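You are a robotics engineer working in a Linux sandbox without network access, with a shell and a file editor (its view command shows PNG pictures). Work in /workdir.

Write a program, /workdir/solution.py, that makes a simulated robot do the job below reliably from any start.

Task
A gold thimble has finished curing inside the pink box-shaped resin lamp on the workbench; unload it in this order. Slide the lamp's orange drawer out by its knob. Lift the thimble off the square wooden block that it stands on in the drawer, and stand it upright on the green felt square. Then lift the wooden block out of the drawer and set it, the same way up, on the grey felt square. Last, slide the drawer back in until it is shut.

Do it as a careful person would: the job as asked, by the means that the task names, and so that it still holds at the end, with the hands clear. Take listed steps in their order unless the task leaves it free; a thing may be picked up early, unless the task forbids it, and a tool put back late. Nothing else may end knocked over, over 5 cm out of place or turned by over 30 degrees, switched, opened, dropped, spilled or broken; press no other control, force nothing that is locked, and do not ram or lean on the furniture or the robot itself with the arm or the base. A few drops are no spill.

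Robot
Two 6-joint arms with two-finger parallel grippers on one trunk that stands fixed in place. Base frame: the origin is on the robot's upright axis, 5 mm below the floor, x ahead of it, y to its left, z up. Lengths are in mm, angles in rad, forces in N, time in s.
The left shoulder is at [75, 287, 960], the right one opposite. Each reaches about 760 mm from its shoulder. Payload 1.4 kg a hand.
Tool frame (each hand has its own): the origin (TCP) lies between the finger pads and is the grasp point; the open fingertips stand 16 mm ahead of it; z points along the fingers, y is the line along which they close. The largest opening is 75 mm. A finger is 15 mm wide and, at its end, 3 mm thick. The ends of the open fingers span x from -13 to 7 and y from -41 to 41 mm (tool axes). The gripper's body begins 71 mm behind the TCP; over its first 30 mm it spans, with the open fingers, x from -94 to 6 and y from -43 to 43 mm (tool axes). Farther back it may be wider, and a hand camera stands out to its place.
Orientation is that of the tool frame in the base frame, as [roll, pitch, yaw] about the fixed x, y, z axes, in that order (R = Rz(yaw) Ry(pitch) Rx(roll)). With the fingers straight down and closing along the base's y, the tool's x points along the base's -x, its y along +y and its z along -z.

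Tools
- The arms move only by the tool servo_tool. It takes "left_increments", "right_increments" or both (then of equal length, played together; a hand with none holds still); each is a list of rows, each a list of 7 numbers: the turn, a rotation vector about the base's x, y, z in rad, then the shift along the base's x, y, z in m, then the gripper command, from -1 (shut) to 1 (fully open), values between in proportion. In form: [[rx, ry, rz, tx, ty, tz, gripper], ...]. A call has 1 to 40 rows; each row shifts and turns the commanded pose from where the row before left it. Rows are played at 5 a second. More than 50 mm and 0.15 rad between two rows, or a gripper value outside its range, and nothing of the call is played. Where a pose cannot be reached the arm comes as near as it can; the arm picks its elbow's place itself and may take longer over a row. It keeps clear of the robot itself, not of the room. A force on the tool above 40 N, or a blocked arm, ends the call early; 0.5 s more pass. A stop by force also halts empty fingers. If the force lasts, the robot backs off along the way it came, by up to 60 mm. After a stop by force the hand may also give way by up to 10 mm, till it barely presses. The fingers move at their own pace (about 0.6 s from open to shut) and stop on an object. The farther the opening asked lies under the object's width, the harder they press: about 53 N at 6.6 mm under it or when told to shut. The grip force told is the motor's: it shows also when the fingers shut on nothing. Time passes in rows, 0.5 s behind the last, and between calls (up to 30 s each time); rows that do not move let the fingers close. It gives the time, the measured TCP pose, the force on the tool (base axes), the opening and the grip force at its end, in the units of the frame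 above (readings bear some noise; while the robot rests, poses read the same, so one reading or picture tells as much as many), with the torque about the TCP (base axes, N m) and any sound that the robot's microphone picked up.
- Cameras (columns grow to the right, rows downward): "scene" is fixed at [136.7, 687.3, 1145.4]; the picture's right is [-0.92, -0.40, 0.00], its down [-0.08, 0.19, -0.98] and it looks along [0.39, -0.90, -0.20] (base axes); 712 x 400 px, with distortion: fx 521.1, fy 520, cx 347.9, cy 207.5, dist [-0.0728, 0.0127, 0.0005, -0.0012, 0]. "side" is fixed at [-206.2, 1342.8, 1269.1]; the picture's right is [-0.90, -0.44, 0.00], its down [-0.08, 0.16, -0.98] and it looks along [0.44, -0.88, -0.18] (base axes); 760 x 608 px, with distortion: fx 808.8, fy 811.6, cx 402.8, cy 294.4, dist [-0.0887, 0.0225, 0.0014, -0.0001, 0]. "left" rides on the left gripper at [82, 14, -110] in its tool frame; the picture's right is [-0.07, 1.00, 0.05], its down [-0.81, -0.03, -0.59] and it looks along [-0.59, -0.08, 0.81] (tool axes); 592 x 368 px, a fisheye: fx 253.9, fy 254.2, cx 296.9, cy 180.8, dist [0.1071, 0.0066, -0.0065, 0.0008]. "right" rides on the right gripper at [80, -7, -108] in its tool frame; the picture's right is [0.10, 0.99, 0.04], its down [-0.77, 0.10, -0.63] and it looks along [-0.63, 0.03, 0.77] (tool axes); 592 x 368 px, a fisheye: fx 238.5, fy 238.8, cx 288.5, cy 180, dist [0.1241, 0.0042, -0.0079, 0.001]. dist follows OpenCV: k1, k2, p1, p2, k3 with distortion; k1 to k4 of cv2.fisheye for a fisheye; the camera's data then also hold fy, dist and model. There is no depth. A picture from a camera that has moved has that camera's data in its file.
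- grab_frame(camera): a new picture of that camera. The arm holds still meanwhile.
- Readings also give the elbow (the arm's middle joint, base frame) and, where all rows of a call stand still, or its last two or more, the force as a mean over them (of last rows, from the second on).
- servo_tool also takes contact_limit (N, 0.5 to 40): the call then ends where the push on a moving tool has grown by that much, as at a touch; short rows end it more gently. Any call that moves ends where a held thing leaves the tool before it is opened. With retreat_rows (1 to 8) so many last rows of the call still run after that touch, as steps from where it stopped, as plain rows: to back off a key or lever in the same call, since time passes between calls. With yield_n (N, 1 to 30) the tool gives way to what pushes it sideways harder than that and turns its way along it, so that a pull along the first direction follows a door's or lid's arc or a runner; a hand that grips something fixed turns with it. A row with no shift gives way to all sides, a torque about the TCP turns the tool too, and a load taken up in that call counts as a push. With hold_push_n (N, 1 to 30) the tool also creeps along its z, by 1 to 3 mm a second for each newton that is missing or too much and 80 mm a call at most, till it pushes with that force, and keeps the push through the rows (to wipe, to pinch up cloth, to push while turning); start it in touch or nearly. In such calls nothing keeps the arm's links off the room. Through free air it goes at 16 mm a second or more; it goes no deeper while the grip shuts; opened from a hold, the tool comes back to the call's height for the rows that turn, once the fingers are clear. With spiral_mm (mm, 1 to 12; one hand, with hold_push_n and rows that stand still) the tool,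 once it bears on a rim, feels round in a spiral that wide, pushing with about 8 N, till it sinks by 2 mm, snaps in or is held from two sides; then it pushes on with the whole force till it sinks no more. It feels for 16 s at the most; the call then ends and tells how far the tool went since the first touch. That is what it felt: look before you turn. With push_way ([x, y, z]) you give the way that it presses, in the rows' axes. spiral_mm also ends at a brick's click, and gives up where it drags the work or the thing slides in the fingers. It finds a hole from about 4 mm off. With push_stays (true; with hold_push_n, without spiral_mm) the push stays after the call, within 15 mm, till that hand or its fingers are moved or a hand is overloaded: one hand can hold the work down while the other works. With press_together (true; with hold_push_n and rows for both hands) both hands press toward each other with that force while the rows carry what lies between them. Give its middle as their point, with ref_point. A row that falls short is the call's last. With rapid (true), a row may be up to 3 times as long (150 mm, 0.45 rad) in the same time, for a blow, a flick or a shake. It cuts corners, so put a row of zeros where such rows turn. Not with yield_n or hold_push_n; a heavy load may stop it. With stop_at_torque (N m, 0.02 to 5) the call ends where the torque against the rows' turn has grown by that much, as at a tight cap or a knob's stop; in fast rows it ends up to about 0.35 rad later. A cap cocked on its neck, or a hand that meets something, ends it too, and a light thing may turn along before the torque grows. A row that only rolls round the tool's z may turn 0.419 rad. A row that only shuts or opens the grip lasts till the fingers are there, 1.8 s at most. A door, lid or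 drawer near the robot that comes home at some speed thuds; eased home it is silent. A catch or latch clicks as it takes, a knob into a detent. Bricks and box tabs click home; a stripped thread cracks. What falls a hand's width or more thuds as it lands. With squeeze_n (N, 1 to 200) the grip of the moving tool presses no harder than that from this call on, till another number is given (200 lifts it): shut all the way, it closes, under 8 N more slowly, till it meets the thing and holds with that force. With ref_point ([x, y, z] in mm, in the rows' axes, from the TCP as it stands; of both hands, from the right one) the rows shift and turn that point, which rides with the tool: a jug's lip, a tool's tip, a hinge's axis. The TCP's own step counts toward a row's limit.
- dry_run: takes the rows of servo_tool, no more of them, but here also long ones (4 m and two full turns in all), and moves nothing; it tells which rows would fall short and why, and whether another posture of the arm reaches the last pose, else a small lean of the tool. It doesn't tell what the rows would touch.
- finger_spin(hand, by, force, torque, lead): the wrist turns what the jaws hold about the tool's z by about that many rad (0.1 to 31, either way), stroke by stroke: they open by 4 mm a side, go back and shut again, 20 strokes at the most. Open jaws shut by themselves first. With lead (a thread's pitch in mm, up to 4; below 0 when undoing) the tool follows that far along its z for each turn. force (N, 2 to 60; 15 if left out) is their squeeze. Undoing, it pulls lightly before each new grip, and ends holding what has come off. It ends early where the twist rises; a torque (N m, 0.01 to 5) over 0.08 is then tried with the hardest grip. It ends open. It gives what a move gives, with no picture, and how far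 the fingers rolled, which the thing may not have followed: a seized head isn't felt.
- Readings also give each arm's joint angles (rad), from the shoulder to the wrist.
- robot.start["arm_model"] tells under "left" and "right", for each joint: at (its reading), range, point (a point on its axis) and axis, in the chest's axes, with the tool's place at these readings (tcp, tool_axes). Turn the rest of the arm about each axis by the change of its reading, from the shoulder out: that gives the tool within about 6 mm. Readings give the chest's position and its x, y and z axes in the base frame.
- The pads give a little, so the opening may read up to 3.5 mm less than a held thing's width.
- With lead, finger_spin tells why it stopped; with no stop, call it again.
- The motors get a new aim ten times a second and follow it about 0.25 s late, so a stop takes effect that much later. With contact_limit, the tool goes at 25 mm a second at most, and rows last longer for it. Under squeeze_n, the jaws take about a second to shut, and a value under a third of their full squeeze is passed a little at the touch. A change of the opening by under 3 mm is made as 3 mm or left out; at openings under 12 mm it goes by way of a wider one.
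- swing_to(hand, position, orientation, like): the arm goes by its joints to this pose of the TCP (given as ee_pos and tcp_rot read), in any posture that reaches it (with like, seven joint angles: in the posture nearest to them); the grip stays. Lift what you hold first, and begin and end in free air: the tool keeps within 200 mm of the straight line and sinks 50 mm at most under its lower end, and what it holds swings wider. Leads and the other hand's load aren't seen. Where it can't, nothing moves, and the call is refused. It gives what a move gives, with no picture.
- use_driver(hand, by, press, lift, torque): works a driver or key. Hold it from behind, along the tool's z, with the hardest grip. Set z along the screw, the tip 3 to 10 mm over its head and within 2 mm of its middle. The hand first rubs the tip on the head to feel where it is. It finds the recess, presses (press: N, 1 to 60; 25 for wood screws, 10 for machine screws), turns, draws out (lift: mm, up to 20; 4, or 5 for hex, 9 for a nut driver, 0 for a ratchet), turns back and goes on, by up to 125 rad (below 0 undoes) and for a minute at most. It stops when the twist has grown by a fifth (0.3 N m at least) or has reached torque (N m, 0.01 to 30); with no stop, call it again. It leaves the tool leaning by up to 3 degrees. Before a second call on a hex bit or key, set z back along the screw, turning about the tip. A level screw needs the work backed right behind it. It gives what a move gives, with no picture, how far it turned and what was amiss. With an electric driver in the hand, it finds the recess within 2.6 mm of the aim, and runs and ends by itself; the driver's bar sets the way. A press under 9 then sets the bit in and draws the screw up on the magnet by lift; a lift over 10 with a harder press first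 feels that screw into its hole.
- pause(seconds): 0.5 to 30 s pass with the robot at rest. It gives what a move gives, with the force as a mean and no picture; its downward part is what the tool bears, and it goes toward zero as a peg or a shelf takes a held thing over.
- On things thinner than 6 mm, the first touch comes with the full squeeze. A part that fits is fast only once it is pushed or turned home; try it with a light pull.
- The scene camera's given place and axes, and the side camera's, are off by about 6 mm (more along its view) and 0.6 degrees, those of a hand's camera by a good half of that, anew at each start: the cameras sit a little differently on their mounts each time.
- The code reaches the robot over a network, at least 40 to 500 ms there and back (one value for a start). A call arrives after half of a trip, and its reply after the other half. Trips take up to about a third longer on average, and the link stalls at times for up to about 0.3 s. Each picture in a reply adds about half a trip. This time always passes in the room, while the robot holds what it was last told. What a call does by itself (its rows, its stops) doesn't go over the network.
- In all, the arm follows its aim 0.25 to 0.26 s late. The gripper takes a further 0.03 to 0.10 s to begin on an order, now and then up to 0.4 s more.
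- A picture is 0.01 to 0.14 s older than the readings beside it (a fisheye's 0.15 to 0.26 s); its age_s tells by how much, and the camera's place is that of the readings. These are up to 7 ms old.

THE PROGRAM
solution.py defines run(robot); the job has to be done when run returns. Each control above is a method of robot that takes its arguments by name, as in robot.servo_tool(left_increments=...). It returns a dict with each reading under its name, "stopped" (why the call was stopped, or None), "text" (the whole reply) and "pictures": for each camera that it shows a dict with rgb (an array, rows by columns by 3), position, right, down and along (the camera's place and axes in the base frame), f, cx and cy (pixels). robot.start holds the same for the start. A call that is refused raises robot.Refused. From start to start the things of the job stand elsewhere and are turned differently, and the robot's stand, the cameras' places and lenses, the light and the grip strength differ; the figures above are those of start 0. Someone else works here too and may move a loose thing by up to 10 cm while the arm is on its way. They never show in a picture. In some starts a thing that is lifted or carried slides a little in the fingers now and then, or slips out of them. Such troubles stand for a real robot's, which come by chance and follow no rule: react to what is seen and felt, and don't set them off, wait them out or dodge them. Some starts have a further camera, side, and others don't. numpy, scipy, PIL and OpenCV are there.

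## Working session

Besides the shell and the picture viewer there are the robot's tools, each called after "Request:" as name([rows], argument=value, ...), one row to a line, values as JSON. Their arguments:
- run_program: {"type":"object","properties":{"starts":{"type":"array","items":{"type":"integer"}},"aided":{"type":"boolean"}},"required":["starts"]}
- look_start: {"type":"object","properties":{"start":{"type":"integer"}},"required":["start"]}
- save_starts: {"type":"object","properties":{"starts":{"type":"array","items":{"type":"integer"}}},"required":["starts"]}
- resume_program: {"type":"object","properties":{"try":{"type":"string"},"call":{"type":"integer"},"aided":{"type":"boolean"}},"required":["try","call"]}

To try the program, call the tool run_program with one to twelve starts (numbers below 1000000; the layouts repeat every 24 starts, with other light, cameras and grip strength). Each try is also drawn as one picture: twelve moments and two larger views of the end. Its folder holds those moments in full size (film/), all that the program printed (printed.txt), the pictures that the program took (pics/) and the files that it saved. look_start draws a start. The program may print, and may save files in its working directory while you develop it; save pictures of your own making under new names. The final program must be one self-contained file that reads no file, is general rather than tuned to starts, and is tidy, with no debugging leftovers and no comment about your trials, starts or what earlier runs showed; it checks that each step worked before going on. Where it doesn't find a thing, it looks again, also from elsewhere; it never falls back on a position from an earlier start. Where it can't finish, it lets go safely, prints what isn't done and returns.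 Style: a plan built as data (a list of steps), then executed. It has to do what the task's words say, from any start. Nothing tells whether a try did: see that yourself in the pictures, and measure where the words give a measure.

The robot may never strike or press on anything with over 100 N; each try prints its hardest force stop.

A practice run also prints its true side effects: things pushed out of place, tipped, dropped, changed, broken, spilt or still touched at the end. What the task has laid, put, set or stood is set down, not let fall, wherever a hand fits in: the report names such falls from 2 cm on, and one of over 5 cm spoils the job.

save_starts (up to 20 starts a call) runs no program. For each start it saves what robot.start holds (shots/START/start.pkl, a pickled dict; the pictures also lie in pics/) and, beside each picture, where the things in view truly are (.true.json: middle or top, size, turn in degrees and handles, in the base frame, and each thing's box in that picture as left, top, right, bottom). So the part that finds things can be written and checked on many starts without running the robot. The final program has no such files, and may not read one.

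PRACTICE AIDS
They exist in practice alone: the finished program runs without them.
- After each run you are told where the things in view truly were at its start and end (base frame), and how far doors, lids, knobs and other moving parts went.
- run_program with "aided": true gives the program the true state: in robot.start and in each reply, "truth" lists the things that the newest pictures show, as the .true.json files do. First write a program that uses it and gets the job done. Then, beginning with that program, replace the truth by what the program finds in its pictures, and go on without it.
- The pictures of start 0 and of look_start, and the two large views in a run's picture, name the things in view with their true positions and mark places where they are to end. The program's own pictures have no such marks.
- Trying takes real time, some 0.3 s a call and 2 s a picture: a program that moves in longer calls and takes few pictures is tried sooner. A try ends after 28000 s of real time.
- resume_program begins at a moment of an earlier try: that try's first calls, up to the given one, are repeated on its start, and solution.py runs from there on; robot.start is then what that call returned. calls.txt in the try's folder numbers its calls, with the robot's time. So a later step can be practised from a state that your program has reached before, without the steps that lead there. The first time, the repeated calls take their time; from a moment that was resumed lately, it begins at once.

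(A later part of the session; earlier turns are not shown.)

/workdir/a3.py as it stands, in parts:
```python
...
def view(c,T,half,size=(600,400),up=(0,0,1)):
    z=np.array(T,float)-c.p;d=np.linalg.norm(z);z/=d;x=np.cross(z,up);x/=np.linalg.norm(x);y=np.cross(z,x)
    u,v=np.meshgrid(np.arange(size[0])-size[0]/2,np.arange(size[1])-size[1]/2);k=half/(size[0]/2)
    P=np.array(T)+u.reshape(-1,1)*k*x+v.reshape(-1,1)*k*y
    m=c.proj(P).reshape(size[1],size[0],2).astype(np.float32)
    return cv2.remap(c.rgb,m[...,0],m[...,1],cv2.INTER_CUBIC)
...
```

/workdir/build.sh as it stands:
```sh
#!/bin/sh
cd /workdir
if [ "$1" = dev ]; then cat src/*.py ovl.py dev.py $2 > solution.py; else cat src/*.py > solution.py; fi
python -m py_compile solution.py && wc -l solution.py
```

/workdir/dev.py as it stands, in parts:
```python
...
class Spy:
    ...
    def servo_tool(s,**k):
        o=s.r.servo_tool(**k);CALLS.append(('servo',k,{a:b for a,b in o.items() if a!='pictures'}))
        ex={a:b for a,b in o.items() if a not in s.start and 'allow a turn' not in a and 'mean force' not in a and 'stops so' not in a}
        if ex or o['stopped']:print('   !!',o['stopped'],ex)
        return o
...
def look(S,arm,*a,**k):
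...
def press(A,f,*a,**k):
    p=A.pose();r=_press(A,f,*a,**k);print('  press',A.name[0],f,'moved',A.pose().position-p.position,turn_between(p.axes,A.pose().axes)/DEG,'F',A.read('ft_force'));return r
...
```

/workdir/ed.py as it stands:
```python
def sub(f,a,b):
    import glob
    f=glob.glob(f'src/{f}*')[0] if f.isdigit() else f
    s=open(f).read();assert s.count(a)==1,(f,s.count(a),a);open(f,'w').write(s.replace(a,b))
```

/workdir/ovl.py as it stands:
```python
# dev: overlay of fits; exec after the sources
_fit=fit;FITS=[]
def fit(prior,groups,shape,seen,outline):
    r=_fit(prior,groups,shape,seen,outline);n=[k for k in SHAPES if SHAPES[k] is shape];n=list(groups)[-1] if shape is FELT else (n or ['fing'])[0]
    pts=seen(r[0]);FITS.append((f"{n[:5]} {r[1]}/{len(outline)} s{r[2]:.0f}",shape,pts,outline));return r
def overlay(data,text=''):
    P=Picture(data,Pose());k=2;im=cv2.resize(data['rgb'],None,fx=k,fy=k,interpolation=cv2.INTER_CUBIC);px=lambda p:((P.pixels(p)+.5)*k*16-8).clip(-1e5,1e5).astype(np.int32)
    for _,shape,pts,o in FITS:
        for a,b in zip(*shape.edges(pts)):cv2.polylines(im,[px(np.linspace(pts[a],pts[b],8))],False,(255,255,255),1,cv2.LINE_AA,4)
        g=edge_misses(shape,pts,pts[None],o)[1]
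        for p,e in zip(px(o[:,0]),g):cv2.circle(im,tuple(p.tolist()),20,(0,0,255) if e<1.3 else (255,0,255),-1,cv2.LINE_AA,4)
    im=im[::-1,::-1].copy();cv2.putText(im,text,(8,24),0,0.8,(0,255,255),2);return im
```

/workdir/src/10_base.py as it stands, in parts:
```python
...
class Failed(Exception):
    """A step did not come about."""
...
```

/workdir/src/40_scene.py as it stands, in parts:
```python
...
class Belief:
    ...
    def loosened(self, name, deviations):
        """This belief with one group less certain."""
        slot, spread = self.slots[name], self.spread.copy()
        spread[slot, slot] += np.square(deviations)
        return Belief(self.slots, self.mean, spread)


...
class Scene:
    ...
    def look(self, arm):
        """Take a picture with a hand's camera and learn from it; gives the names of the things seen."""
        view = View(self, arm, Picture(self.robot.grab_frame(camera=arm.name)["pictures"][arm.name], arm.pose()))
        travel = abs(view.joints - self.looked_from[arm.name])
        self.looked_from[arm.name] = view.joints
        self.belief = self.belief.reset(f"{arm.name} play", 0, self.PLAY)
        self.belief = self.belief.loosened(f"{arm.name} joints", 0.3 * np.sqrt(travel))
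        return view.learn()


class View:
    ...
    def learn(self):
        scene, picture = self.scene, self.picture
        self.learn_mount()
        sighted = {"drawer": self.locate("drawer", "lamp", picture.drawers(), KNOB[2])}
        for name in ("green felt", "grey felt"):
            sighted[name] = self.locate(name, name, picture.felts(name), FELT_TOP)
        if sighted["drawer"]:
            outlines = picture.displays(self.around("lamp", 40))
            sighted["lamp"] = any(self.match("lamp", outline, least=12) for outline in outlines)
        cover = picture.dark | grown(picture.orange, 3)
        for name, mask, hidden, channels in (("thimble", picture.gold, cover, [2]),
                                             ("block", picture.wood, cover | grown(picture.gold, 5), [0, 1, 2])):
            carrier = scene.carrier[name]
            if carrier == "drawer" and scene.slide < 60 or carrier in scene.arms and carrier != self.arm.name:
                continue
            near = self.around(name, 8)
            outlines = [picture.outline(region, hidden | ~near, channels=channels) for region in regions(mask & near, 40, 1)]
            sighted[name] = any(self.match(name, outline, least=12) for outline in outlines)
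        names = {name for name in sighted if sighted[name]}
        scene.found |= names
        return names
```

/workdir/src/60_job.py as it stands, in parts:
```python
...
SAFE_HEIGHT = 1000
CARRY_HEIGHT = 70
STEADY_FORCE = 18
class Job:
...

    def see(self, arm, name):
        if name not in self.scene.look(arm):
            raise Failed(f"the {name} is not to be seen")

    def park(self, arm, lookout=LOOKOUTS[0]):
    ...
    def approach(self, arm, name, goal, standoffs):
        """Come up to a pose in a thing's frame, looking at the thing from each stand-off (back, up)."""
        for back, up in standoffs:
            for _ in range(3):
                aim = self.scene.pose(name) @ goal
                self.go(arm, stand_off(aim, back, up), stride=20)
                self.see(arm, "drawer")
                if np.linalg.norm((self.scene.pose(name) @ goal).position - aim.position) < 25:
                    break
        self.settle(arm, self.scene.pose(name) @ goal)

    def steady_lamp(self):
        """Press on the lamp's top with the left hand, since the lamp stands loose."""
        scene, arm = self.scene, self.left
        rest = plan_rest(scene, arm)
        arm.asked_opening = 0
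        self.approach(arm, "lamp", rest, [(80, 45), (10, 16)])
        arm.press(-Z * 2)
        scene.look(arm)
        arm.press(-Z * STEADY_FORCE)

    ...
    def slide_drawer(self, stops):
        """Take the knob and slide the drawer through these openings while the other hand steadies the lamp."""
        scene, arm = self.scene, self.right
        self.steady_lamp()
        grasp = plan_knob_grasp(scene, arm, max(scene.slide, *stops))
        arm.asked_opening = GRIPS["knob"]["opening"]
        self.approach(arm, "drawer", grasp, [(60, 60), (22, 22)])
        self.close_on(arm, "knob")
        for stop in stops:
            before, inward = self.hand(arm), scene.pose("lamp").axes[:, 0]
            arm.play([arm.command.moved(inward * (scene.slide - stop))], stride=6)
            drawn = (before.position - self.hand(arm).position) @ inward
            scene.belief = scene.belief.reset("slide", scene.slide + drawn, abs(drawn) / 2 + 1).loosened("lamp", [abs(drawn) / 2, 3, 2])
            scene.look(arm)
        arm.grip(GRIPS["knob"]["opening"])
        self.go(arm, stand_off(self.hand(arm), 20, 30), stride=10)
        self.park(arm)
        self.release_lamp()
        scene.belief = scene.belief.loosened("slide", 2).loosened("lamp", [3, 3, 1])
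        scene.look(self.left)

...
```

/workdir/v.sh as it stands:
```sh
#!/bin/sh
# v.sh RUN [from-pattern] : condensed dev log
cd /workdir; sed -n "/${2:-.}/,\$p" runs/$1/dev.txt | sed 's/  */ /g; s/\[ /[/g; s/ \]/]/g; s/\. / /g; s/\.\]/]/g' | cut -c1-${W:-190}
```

View /workdir/m.png

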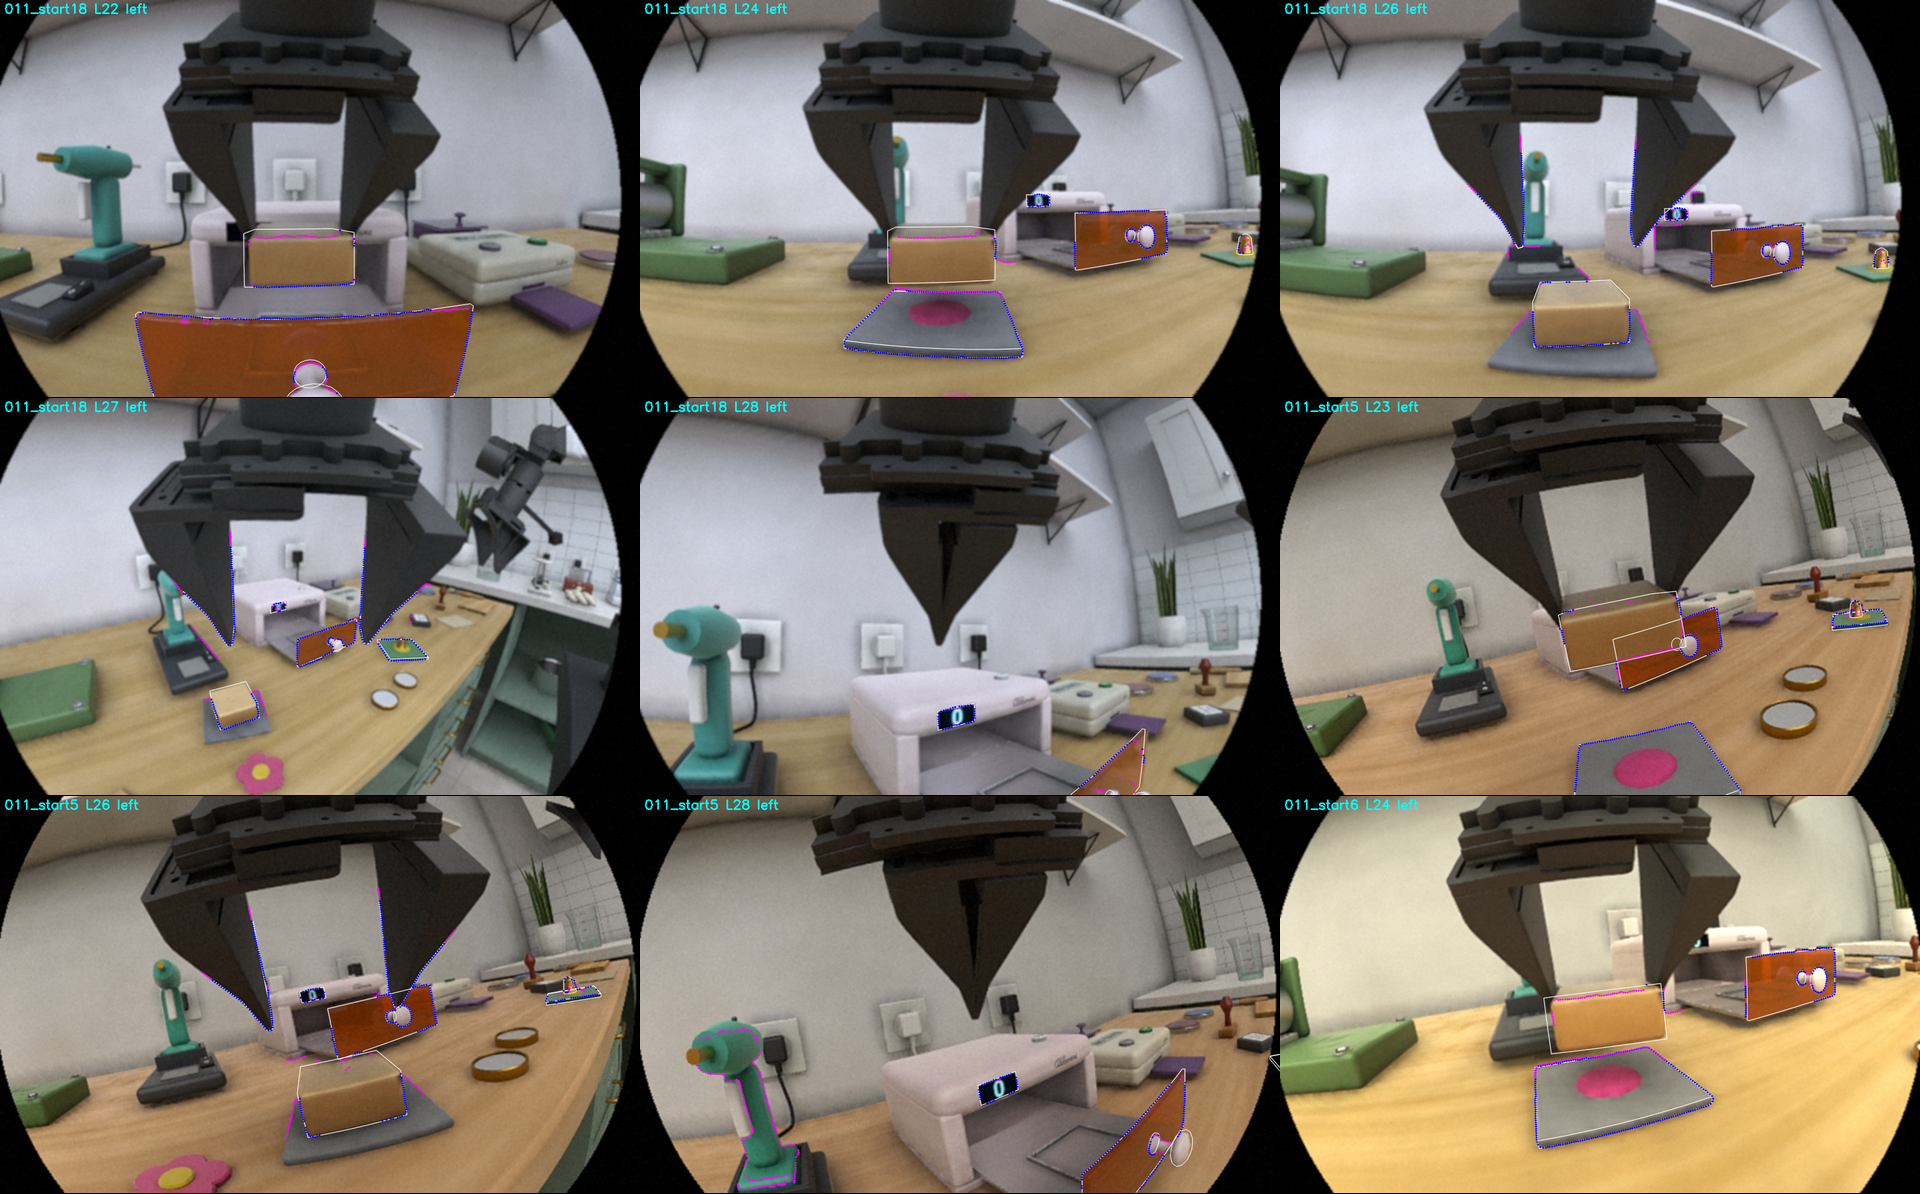

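```bash
cd /workdir && W=150 ./v.sh 011_start1 'lift the block' | head -16; for s in 1 5 6 18; do echo == $s; grep -B2 'grip . (0,)' runs/011_start$s/dev.txt | grep -v '^--' | sed 's/  */ /g; s/\[ /[/g; s/\. / /g' | cut -c1-120; done | sed 's/pitch/p/; s/yaw/y/'
```

```text
lift the block out of the drawer
 go l t87 [527 4 970] pitch 41 yaw 10 err [-1 -0.3 -0.3] [0.3 0.4 0] F [-9.4 9 -4.7] w 75.0
 L20 l | fing 152/233 s0, drawe 267/309 s3, green 0/123 s0, lamp 33/38 s6, block 25/44 s4 | jump block 6.8 drawe 6.6 lamp 6.8 | slide 99.2 lamp [604.9
 true slide 100.1 lamp [596.7 10 894] 5.1 imble [459.0, -231.0] z6 t0 block [574.0, 9.0] z13 t0
 go l t89 [561 7 935] pitch 41 yaw 8 err [1.9 -0 1.6] [-0.1 -0.3 0.4] F [3.7 -4.2 1] w 75.0
 L21 l | fing 140/225 s0, drawe 336/378 s1, lamp 32/36 s1, block 7/30 s1 | jump drawe 1.9 lamp 2.1 | slide 99.3 lamp [606.1 12.8 5.3]
 true slide 100.1 lamp [596.7 10 894] 5.1 imble [459.0, -231.0] z6 t0 block [574.0, 9.0] z13 t0
 go l t91 [571 8 906] pitch 41 yaw 8 err [0.9 0.8 -0] [0.2 0.1 0.2] F [0.2 -0.9 1.3] w 75.0
 go l t92 [572 9 899] pitch 41 yaw 8 err [1.3 0.5 5.1] [-0.1 -0.3 0.3] F [-0.5 -0.8 2.4] w 75.0
 grip l (0,) 49.3 26.0 moved [-0.4 -0.2 -5.3]
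 go l t97 [564 10 957] pitch 41 yaw 8 err [-1.5 0.8 -7.8] [0.4 1.1 0] F [-5.8 5.2 -2.7] w 49.3
 L22 l | drawe 234/276 s1, green 0/145 s0, lamp 8/17 s0, block 35/41 s13 | jump block 5.5 drawe 2.4 | slide 99.3 lamp [606.2 12.7 5.3]
 true slide 100.1 lamp [596.7 10 894] 5.1 imble [459.0, -231.0] z6 t0 block [565.0, 11.0] z62 t1
 est block left [570.2 13.8 55.7] tilt 10 true ([565.0, 11.0], 62.0, 1)
set the block on the grey felt
 go l t101 [424 136 963] pitch 50 yaw -23 err [-1.5 0.3 -0.9] [0 0.2 0.4] F [3.9 -2.5 0.3] w 49.3
== 1
 go r t25 [592 11 901.] p 55 y 32 err [-0.9 -1.3 -1.2] [-0.1 0.1 -0.1] F [-9.9 -5.8 -0.2] w 40.0
 go r t26 [596 15 897.] p 55 y 32 err [-1.7 -0.7 -1.4] [-0.2 0.1 -0 ] F [-5.4 -1.5 0.2] w 40.0
 grip r (0,) 21.3 31.3 moved [0.9 1.1 0.3]
 go r t58 [568 8 926.] p 38 y 28 err [-2.9 -0.6 -5.4] [-0.4 0.9 0.1] F [-7.4 -4.2 -0.8] w 39.9
 go r t60 [570 8 920.] p 38 y 28 err [0.1 -0.6 -0.3] [-0.2 0 0 ] F [-8.4 -5.2 -1.4] w 39.9
 grip r (0,) 15.0 16.5 moved [2.2 0.4 -1 ]
 go l t91 [571 8 906.] p 41 y 8 err [0.9 0.8 -0 ] [0.2 0.1 0.2] F [0.2 -0.9 1.3] w 75.0
 go l t92 [572 9 899.] p 41 y 8 err [1.3 0.5 5.1] [-0.1 -0.3 0.3] F [-0.5 -0.8 2.4] w 75.0
 grip l (0,) 49.3 26.0 moved [-0.4 -0.2 -5.3]
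 go r t132 [485 6 902.] p 55 y 34 err [-1.3 -0.1 -2.6] [-0.1 0.2 0 ] F [-5.1 -2.3 0.8] w 41.6
 go r t133 [489 10 899.] p 55 y 34 err [-0.4 0 -1 ] [-0.2 0.1 -0 ] F [-3.1 -3.7 1.4] w 41.6
 grip r (0,) 21.3 31.3 moved [1.2 0.5 0.9]
== 5
 go r t23 [648 83 906.] p 60 y 34 err [-0.6 -0 1 ] [-0.2 -0.3 0.1] F [-8.7 -5.8 -0.5] w 40.0
 go r t24 [652 86 901.] p 60 y 34 err [-0.3 0 0.5] [-0.1 -0.3 0.2] F [-7.9 -5 -0.2] w 40.0
 grip r (0,) 21.1 33.4 moved [0.4 0.2 0.5]
 go l t53 [629 78 921.] p 45 y -19 err [-1.1 1.7 -1.3] [-0 0.2 0 ] F [0.2 0.2 1.8] w 39.8
 go l t54 [632 77 915.] p 45 y -19 err [-0.1 -0.8 -0.6] [0 0.1 -0.1] F [-7.4 2.7 -0.9] w 39.8
 grip l (0,) 16.9 16.9 moved [2.3 -0.3 0.3]
 go l t84 [633 79 903.] p 43 y 7 err [0.7 0.5 4.9] [-0.3 -0.6 0.1] F [-0.1 -0.2 1.5] w 75.1
 go l t85 [636 79 897.] p 43 y 7 err [-0.9 1.2 2 ] [0.1 -0.2 -0 ] F [-2.9 1.1 1.1] w 75.1
 grip l (0,) 49.3 28.9 moved [1.2 0.7 -2.1]
== 6
 go r t31 [629 26 895.] p 56 y 33 err [0.1 0.2 0.2] [-0.1 0.1 -0 ] F [-7.5 -4.3 -0.3] w 40.0
 go r t32 [634 29 891.] p 56 y 33 err [-0.4 0.5 0 ] [-0.1 0.1 -0.1] F [-7.1 -4.4 -0.4] w 40.0
 grip r (0,) 21.1 32.4 moved [-0.2 -1.2 -0.6]
 go r t72 [604 22 917.] p 44 y 31 err [-1.5 -0.4 -3.9] [-0.1 0.6 0 ] F [0.4 1.3 1.5] w 40.6
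 go r t73 [606 23 910.] p 44 y 31 err [1.3 0.3 -0.6] [0 -0.2 -0 ] F [-0.1 1.8 1.3] w 40.6
 grip r (0,) 17.0 17.0 moved [2.6 0.5 -1.6]
 go l t110 [612 10 921.] p 50 y -1 err [-0.4 0.7 -1.1] [-0 0.1 0 ] F [-4.9 1.8 0.9] w 74.8
 go l t111 [615 10 914.] p 50 y -0 err [0.3 0.1 0.5] [0.1 0.1 0.3] F [-5.6 2.5 0.2] w 74.8
 grip l (0,) 49.3 26.7 moved [3.2 0 0 ]
 go r t160 [528 20 894.] p 56 y 33 err [-1.1 -0 -2 ] [-0.2 0.1 0.1] F [-4 -1.8 1.3] w 41.7
 go r t161 [533 23 890.] p 56 y 34 err [-0.2 0.5 -0.3] [-0 -0.2 0 ] F [-5.6 -3.4 1.6] w 41.7
 grip r (0,) 21.2 33.0 moved [-0.1 -0.4 -0.4]
== 18
 go r t25 [628 9 904.] p 56 y 28 err [-0.8 0.4 -0.8] [-0.2 -0 0.1] F [-6.8 -3.4 -0.3] w 40.0
 go r t26 [633 12 900.] p 56 y 28 err [-0.8 -0.5 -1 ] [-0.2 0.1 0.2] F [-10.4 -4.7 -0.6] w 40.0
 grip r (0,) 21.2 32.0 moved [0.2 -0.5 -0.4]
 go r t60 [604 7 925.] p 44 y 29 err [-0.6 -2.3 -2.6] [-0.4 0.5 -0.3] F [-12.4 -6.3 -1.7] w 39.8
 go r t61 [606 8 918.] p 44 y 29 err [-2 0.2 -4 ] [-0 0.7 0.3] F [-5.7 -3.1 -0.6] w 39.8
 grip r (0,) 17.7 16.3 moved [1.2 1 0.2]
 go l t90 [605 11 909.] p 46 y 1 err [-1.5 0.2 0.8] [0.1 -0.1 -0 ] F [0 -0.3 2 ] w 75.0
 go l t92 [607 11 903.] p 46 y 1 err [0.9 -0.1 5 ] [-0.4 -0.6 -0.3] F [-3.9 1 -0.4] w 75.0
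 grip l (0,) 49.1 26.2 moved [0.7 -0.5 -2.7]
```

```bash
cd /workdir
python - <<'E'
from ed import sub
sub('40','''        if sighted["drawer"]:
            outlines''','''        if sighted["drawer"] or "drawer" in scene.found:
            outlines''')
sub('40','''            if carrier == "drawer" and scene.slide < 60 or carrier in scene.arms and carrier != self.arm.name:''','''            if carrier == "drawer" and scene.slide < 60 or carrier in scene.arms and (carrier != self.arm.name or name == "block"):''')
sub('40','''        return view.learn()
''','''        for name in ("lamp", "green felt", "grey felt"):
            self.belief = self.belief.loosened(name, [0.7, 0.7, 0.2])
        self.belief = self.belief.loosened("slide", 0.5)
        return view.learn()
''')
sub('60','CARRY_HEIGHT = 70','CARRY_HEIGHT = 82')
sub('60','''    def see(self, arm, name):
        if name not in self.scene.look(arm):
            raise Failed(f"the {name} is not to be seen")
''','''    def see(self, arm, *names):
        if not self.scene.look(arm) & set(names):
            raise Failed(f"the {names[0]} is not to be seen")
''')
sub('60','self.see(arm, "drawer")','self.see(arm, "drawer", "lamp")')
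sub('60','(scene.slide - stop))], stride=6)','(scene.slide - stop))], stride=6 if stop > 0 else 1.5)')
sub('60','''        arm.press(-Z * 2)
        scene.look(arm)
''','''        arm.press(-Z * 2)
''')
sub('dev.py',"print('   !!',o['stopped'],ex)","print('   !!',o['stopped'],{a:b for a,b in ex.items() if 'stopped' not in a})")
E
./build.sh dev
```

```text
968 solution.py
```

Request:
run_program(starts=[4,7,8,10,12], aided=true)

```text
start 4: the program ran to its end; ended at 152 s after 104 calls; force stops 0; side effects: none; picture: runs/012_start4/film.png
truly, at the start (base frame, mm): resin lamp tray middle [692.0, -113.0, 876.0], slid to 0.0 (shut 0.0, open 105.0); thimble middle [698.0, -113.0, 906.0], turned -96.0 degrees; felt patch middle [446.0, -286.0, 860.0], turned 74.0 degrees; printing block middle [698.0, -113.0, 882.0], turned -96.0 degrees; felt patch middle [536.0, 5.0, 860.0], turned -12.0 degrees; resin pendant middle [405.0, -127.0, 860.0], turned -72.0 degrees; resin pendant middle [414.0, -58.0, 860.0], turned -124.0 degrees; felt flower middle [436.0, 127.0, 859.0], turned -92.0 degrees; wooden tag middle [444.0, 252.0, 859.0], turned -66.0 degrees; tape cassette middle [436.0, -430.0, 865.0], turned -106.0 degrees; chipboard tag middle [410.0, -510.0, 858.0], turned -100.0 degrees; label printer text key middle [638.0, -293.0, 909.0], slid to -0.0 (shut 0.0, open 3.0); label printer print key middle [631.0, -363.0, 909.0], slid to -0.0 (shut 0.0, open 3.0); resin lamp start key middle [682.0, -162.0, 948.0], slid to -0.0 (shut 0.0, open 3.0); glue gun dock power switch middle [648.0, 83.0, 881.0], turned to -10.0 degrees (shut -10.0, open 10.0); rubber stamp middle [501.0, -544.0, 892.0], turned -69.0 degrees
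truly, at the end (base frame, mm): resin lamp tray middle [692.0, -113.0, 876.0], slid to 0.0 (shut 0.0, open 105.0); thimble middle [448.0, -287.0, 874.0], turned -115.0 degrees; felt patch middle [446.0, -285.0, 860.0], turned 74.0 degrees; printing block middle [542.0, 10.0, 875.0], turned -42.0 degrees; felt patch middle [536.0, 5.0, 860.0], turned -12.0 degrees; wooden tag middle [444.0, 252.0, 859.0], turned -66.0 degrees; resin pendant middle [405.0, -127.0, 860.0], turned -72.0 degrees; felt flower middle [436.0, 127.0, 859.0], turned -92.0 degrees; resin pendant middle [414.0, -58.0, 860.0], turned -124.0 degrees; tape cassette middle [436.0, -430.0, 865.0], turned -106.0 degrees; label printer text key middle [638.0, -293.0, 909.0], slid to -0.0 (shut 0.0, open 3.0); label printer print key middle [631.0, -363.0, 909.0], slid to -0.0 (shut 0.0, open 3.0); resin lamp start key middle [682.0, -162.0, 949.0], slid to -0.0 (shut 0.0, open 3.0); leather patch middle [482.0, 493.0, 859.0], turned -96.0 degrees; chipboard tag middle [410.0, -510.0, 858.0], turned -100.0 degrees; embosser crank middle [616.0, 469.0, 915.0], turned to 0.0 degrees (shut 0.0, open 1080.0)
truly, parts that move: resin lamp tray slides from 0 (shut) to 105 (open) mm: 0 at the start, 0 to 99.3 on the way, 0 at the end; label printer text key slides from 0 (shut) to 3 (open) mm: -0 at the start, -0 to -0 on the way, -0 at the end; label printer print key slides from 0 (shut) to 3 (open) mm: -0 at the start, -0 to -0 on the way, -0 at the end; resin lamp start key slides from 0 (shut) to 3 (open) mm: -0 at the start, -0 to -0 on the way, -0 at the end; glue gun dock power switch turns from -10 (shut) to 10 (open) degrees: -10 at the start, -10 to -10 on the way, -10 at the end; embosser crank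 turns from 0 (shut) to 1080 (open) degrees: 0 at the start, 0 to 0 on the way, 0 at the end; glue gun trigger slides from 0 (shut) to 9 (open) mm: -0 at the start, -0 to -0 on the way, -0 at the end

start 7: the program ran to its end; ended at 175 s after 104 calls; force stops 0; side effects: none; picture: runs/012_start7/film.png
truly, at the start (base frame, mm): resin lamp tray middle [724.0, 45.0, 873.0], slid to 0.0 (shut 0.0, open 105.0); felt patch middle [451.0, -162.0, 857.0], turned -108.0 degrees; printing block middle [730.0, 45.0, 879.0], turned -89.0 degrees; felt patch middle [508.0, 184.0, 857.0], turned 177.0 degrees; resin pendant middle [447.0, 65.0, 857.0], turned -125.0 degrees; felt flower middle [443.0, 260.0, 856.0], turned -88.0 degrees; wooden tag middle [429.0, 304.0, 856.0], turned -83.0 degrees; resin pendant middle [460.0, -3.0, 857.0], turned -137.0 degrees; chipboard tag middle [463.0, -413.0, 855.0], turned -100.0 degrees; tape cassette middle [587.0, -283.0, 862.0], turned -115.0 degrees; glue gun dock power switch middle [657.0, 234.0, 878.0], turned to -10.0 degrees (shut -10.0, open 10.0); label printer text key middle [692.0, -141.0, 905.0], slid to -0.0 (shut 0.0, open 3.0); label printer print key middle [693.0, -211.0, 905.0], slid to -0.0 (shut 0.0, open 3.0); rubber stamp middle [573.0, -428.0, 889.0], turned -141.0 degrees; glue gun trigger middle [707.0, 264.0, 953.0], slid to -0.0 (shut 0.0, open 9.0); resin lamp start key middle [721.0, -6.0, 945.0], slid to -0.0 (shut 0.0, open 3.0)
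truly, at the end (base frame, mm): resin lamp tray middle [727.0, 43.0, 873.0], slid to 0.0 (shut 0.0, open 105.0); thimble middle [455.0, -161.0, 871.0], turned -99.0 degrees; felt patch middle [452.0, -161.0, 857.0], turned -108.0 degrees; printing block middle [514.0, 182.0, 871.0], turned -105.0 degrees; felt patch middle [508.0, 184.0, 857.0], turned 177.0 degrees; felt flower middle [443.0, 260.0, 856.0], turned -88.0 degrees; wooden tag middle [429.0, 304.0, 856.0], turned -83.0 degrees; chipboard tag middle [463.0, -413.0, 855.0], turned -100.0 degrees; resin pendant middle [447.0, 65.0, 857.0], turned -125.0 degrees; tape cassette middle [587.0, -283.0, 862.0], turned -115.0 degrees; resin pendant middle [460.0, -3.0, 857.0], turned -137.0 degrees; rubber stamp middle [573.0, -428.0, 889.0], turned -141.0 degrees; glue gun dock power switch middle [657.0, 234.0, 878.0], turned to -10.0 degrees (shut -10.0, open 10.0); label printer print key middle [693.0, -211.0, 905.0], slid to -0.0 (shut 0.0, open 3.0); glue gun trigger middle [707.0, 264.0, 953.0], slid to -0.0 (shut 0.0, open 9.0); label printer text key middle [692.0, -141.0, 905.0], slid to -0.0 (shut 0.0, open 3.0)
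truly, parts that move: resin lamp tray slides from 0 (shut) to 105 (open) mm: 0 at the start, 0 to 97.6 on the way, 0 at the end; glue gun dock power switch turns from -10 (shut) to 10 (open) degrees: -10 at the start, -10 to -10 on the way, -10 at the end; label printer text key slides from 0 (shut) to 3 (open) mm: -0 at the start, -0 to -0 on the way, -0 at the end; label printer print key slides from 0 (shut) to 3 (open) mm: -0 at the start, -0 to -0 on the way, -0 at the end; glue gun trigger slides from 0 (shut) to 9 (open) mm: -0 at the start, -0 to -0 on the way, -0 at the end; resin lamp start key slides from 0 (shut) to 3 (open) mm: -0 at the start, -0 to -0 on the way, -0 at the end

start 8: the program ran to its end; ended at 155 s after 104 calls; force stops 0; side effects: none; picture: runs/012_start8/film.png
truly, at the start (base frame, mm): resin lamp tray middle [715.0, 20.0, 885.0], slid to 0.0 (shut 0.0, open 105.0); thimble middle [721.0, 21.0, 915.0], turned -84.0 degrees; felt patch middle [472.0, -150.0, 869.0], turned 79.0 degrees; printing block middle [721.0, 21.0, 891.0], turned -84.0 degrees; felt patch middle [510.0, 247.0, 869.0], turned -102.0 degrees; chipboard tag middle [493.0, -400.0, 868.0], turned -26.0 degrees; resin pendant middle [432.0, 22.0, 870.0], turned -111.0 degrees; felt flower middle [414.0, 205.0, 869.0], turned -85.0 degrees; tape cassette middle [571.0, -367.0, 874.0], turned -116.0 degrees; resin pendant middle [448.0, -44.0, 870.0], turned -30.0 degrees; wooden tag middle [410.0, 363.0, 869.0], turned -86.0 degrees; rubber stamp middle [678.0, -373.0, 901.0], turned -103.0 degrees; sign board middle [536.0, -602.0, 872.0], turned -84.0 degrees; label printer print key middle [708.0, -237.0, 918.0], slid to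 -0.0 (shut 0.0, open 3.0); glue gun dock power switch middle [631.0, 202.0, 891.0], turned to -10.0 degrees (shut -10.0, open 10.0); label printer text key middle [700.0, -168.0, 918.0], slid to -0.0 (shut 0.0, open 3.0)
truly, at the end (base frame, mm): resin lamp tray middle [715.0, 21.0, 885.0], slid to 0.0 (shut 0.0, open 105.0); thimble middle [473.0, -151.0, 884.0], turned -95.0 degrees; felt patch middle [472.0, -150.0, 869.0], turned 79.0 degrees; printing block middle [514.0, 245.0, 884.0], turned -98.0 degrees; felt patch middle [510.0, 247.0, 869.0], turned -102.0 degrees; felt flower middle [414.0, 205.0, 869.0], turned -85.0 degrees; wooden tag middle [410.0, 363.0, 869.0], turned -86.0 degrees; chipboard tag middle [493.0, -400.0, 868.0], turned -26.0 degrees; resin pendant middle [448.0, -44.0, 870.0], turned -30.0 degrees; tape cassette middle [571.0, -367.0, 874.0], turned -116.0 degrees; resin pendant middle [432.0, 22.0, 870.0], turned -111.0 degrees; glue gun dock power switch middle [631.0, 202.0, 891.0], turned to -10.0 degrees (shut -10.0, open 10.0); glue gun trigger middle [677.0, 237.0, 966.0], slid to -0.0 (shut 0.0, open 9.0); glue gun middle [702.0, 240.0, 955.0], turned -84.0 degrees; glue gun dock middle [673.0, 237.0, 886.0], turned -84.0 degrees; label printer print key middle [708.0, -237.0, 918.0], slid to -0.0 (shut 0.0, open 3.0)
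truly, parts that move: resin lamp tray slides from 0 (shut) to 105 (open) mm: 0 at the start, 0 to 100.9 on the way, 0 at the end; label printer print key slides from 0 (shut) to 3 (open) mm: -0 at the start, -0 to -0 on the way, -0 at the end; glue gun dock power switch turns from -10 (shut) to 10 (open) degrees: -10 at the start, -10 to -10 on the way, -10 at the end; label printer text key slides from 0 (shut) to 3 (open) mm: -0 at the start, -0 to -0 on the way, -0 at the end; glue gun trigger slides from 0 (shut) to 9 (open) mm: -0 at the start, -0 to -0 on the way, -0 at the end; resin lamp start key slides from 0 (shut) to 3 (open) mm: -0 at the start, -0 to -0 on the way, -0 at the end; embosser crank turns from 0 (shut) to 1080 (open) degrees: 0 at the start, 0 to 0 on the way, 0 at the end

start 10: the program ran to its end; ended at 174 s after 104 calls; force stops 0; side effects: none; picture: runs/012_start10/film.png
truly, at the start (base frame, mm): resin lamp tray middle [733.0, 90.0, 880.0], slid to 0.0 (shut 0.0, open 105.0); felt patch middle [500.0, -93.0, 864.0], turned 39.0 degrees; printing block middle [738.0, 91.0, 886.0], turned -84.0 degrees; felt patch middle [526.0, 288.0, 864.0], turned 74.0 degrees; felt flower middle [428.0, 268.0, 863.0], turned -83.0 degrees; resin pendant middle [450.0, 85.0, 864.0], turned -122.0 degrees; resin pendant middle [455.0, 9.0, 864.0], turned -90.0 degrees; wooden tag middle [440.0, 435.0, 863.0], turned -121.0 degrees; glue gun dock power switch middle [647.0, 271.0, 885.0], turned to -10.0 degrees (shut -10.0, open 10.0); glue gun trigger middle [694.0, 307.0, 960.0], slid to -0.0 (shut 0.0, open 9.0); glue gun dock middle [689.0, 306.0, 881.0], turned -84.0 degrees; chipboard tag middle [507.0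, -360.0, 862.0], turned -79.0 degrees; glue gun middle [718.0, 310.0, 950.0], turned -84.0 degrees; leather patch middle [395.0, 635.0, 863.0], turned -84.0 degrees; tape cassette middle [636.0, -257.0, 869.0], turned -129.0 degrees
truly, at the end (base frame, mm): resin lamp tray middle [729.0, 90.0, 880.0], slid to 3.3 (shut 0.0, open 105.0); thimble middle [503.0, -95.0, 878.0], turned -106.0 degrees; felt patch middle [500.0, -93.0, 864.0], turned 39.0 degrees; printing block middle [527.0, 289.0, 878.0], turned -89.0 degrees; felt patch middle [526.0, 288.0, 864.0], turned 74.0 degrees; felt flower middle [428.0, 268.0, 863.0], turned -83.0 degrees; resin pendant middle [450.0, 85.0, 864.0], turned -122.0 degrees; chipboard tag middle [507.0, -360.0, 862.0], turned -79.0 degrees; wooden tag middle [440.0, 435.0, 863.0], turned -121.0 degrees; resin pendant middle [455.0, 9.0, 864.0], turned -90.0 degrees; rubber stamp middle [603.0, -362.0, 896.0], turned -111.0 degrees; tape cassette middle [636.0, -257.0, 869.0], turned -129.0 degrees; glue gun dock power switch middle [647.0, 271.0, 885.0], turned to -10.0 degrees (shut -10.0, open 10.0); glue gun trigger middle [694.0, 307.0, 960.0], slid to -0.0 (shut 0.0, open 9.0); glue gun middle [718.0, 310.0, 950.0], turned -84.0 degrees; glue gun dock middle [689.0, 306.0, 881.0], turned -84.0 degrees
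truly, parts that move: resin lamp tray slides from 0 (shut) to 105 (open) mm: 0 at the start, 0 to 98.3 on the way, 3.3 at the end; glue gun dock power switch turns from -10 (shut) to 10 (open) degrees: -10 at the start, -10 to -10 on the way, -10 at the end; glue gun trigger slides from 0 (shut) to 9 (open) mm: -0 at the start, -0 to -0 on the way, -0 at the end; resin lamp start key slides from 0 (shut) to 3 (open) mm: -0 at the start, -0 to -0 on the way, -0 at the end; label printer print key slides from 0 (shut) to 3 (open) mm: -0 at the start, -0 to -0 on the way, -0 at the end; label printer text key slides from 0 (shut) to 3 (open) mm: -0 at the start, -0 to -0 on the way, -0 at the end; label printer lid turns from 0 (shut) to 100 (open) degrees: -0 at the start, -0 to -0 on the way, -0 at the end

start 12: the program ran to its end; ended at 169 s after 104 calls; force stops 0; side effects: none; picture: runs/012_start12/film.png
truly, at the start (base frame, mm): resin lamp tray middle [752.0, -35.0, 879.0], slid to 0.0 (shut 0.0, open 105.0); thimble middle [757.0, -35.0, 907.0], turned -88.0 degrees; felt patch middle [559.0, -244.0, 862.0], turned -104.0 degrees; felt patch middle [589.0, 60.0, 862.0], turned 138.0 degrees; resin pendant middle [475.0, -96.0, 863.0], turned -66.0 degrees; felt flower middle [476.0, 177.0, 862.0], turned -93.0 degrees; resin pendant middle [471.0, -15.0, 863.0], turned -66.0 degrees; wooden tag middle [494.0, 312.0, 862.0], turned -71.0 degrees; tape cassette middle [559.0, -384.0, 868.0], turned -52.0 degrees; chipboard tag middle [489.0, -459.0, 861.0], turned -96.0 degrees
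truly, at the end (base frame, mm): resin lamp tray middle [752.0, -35.0, 879.0], slid to 0.0 (shut 0.0, open 105.0); thimble middle [562.0, -245.0, 875.0], turned -105.0 degrees; felt patch middle [559.0, -244.0, 862.0], turned -104.0 degrees; printing block middle [587.0, 70.0, 877.0], turned -72.0 degrees; felt patch middle [589.0, 60.0, 862.0], turned 139.0 degrees; felt flower middle [476.0, 177.0, 862.0], turned -93.0 degrees; wooden tag middle [494.0, 312.0, 862.0], turned -71.0 degrees; resin pendant middle [475.0, -96.0, 863.0], turned -66.0 degrees; tape cassette middle [559.0, -384.0, 868.0], turned -52.0 degrees; resin pendant middle [471.0, -15.0, 863.0], turned -66.0 degrees; chipboard tag middle [489.0, -459.0, 861.0], turned -96.0 degrees; leather patch middle [459.0, 536.0, 862.0], turned -88.0 degrees; rubber stamp middle [602.0, -470.0, 895.0], turned -144.0 degrees; glue gun dock power switch middle [681.0, 152.0, 884.0], turned to -10.0 degrees (shut -10.0, open 10.0); label printer text key middle [723.0, -221.0, 911.0], slid to -0.0 (shut 0.0, open 3.0); label printer print key middle [725.0, -291.0, 911.0], slid to -0.0 (shut 0.0, open 3.0)
truly, parts that move: resin lamp tray slides from 0 (shut) to 105 (open) mm: 0 at the start, 0 to 99.5 on the way, 0 at the end; glue gun dock power switch turns from -10 (shut) to 10 (open) degrees: -10 at the start, -10 to -10 on the way, -10 at the end; glue gun trigger slides from 0 (shut) to 9 (open) mm: -0 at the start, -0 to -0 on the way, -0 at the end; embosser crank turns from 0 (shut) to 1080 (open) degrees: 0 at the start, 0 to 0 on the way, 0 at the end; label printer text key slides from 0 (shut) to 3 (open) mm: -0 at the start, -0 to -0 on the way, -0 at the end; label printer print key slides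 from 0 (shut) to 3 (open) mm: -0 at the start, -0 to -0 on the way, -0 at the end; resin lamp start key slides from 0 (shut) to 3 (open) mm: -0 at the start, -0 to -0 on the way, -0 at the end; label printer lid turns from 0 (shut) to 100 (open) degrees: -0 at the start, -0 to -0 on the way, -0 at the end
```

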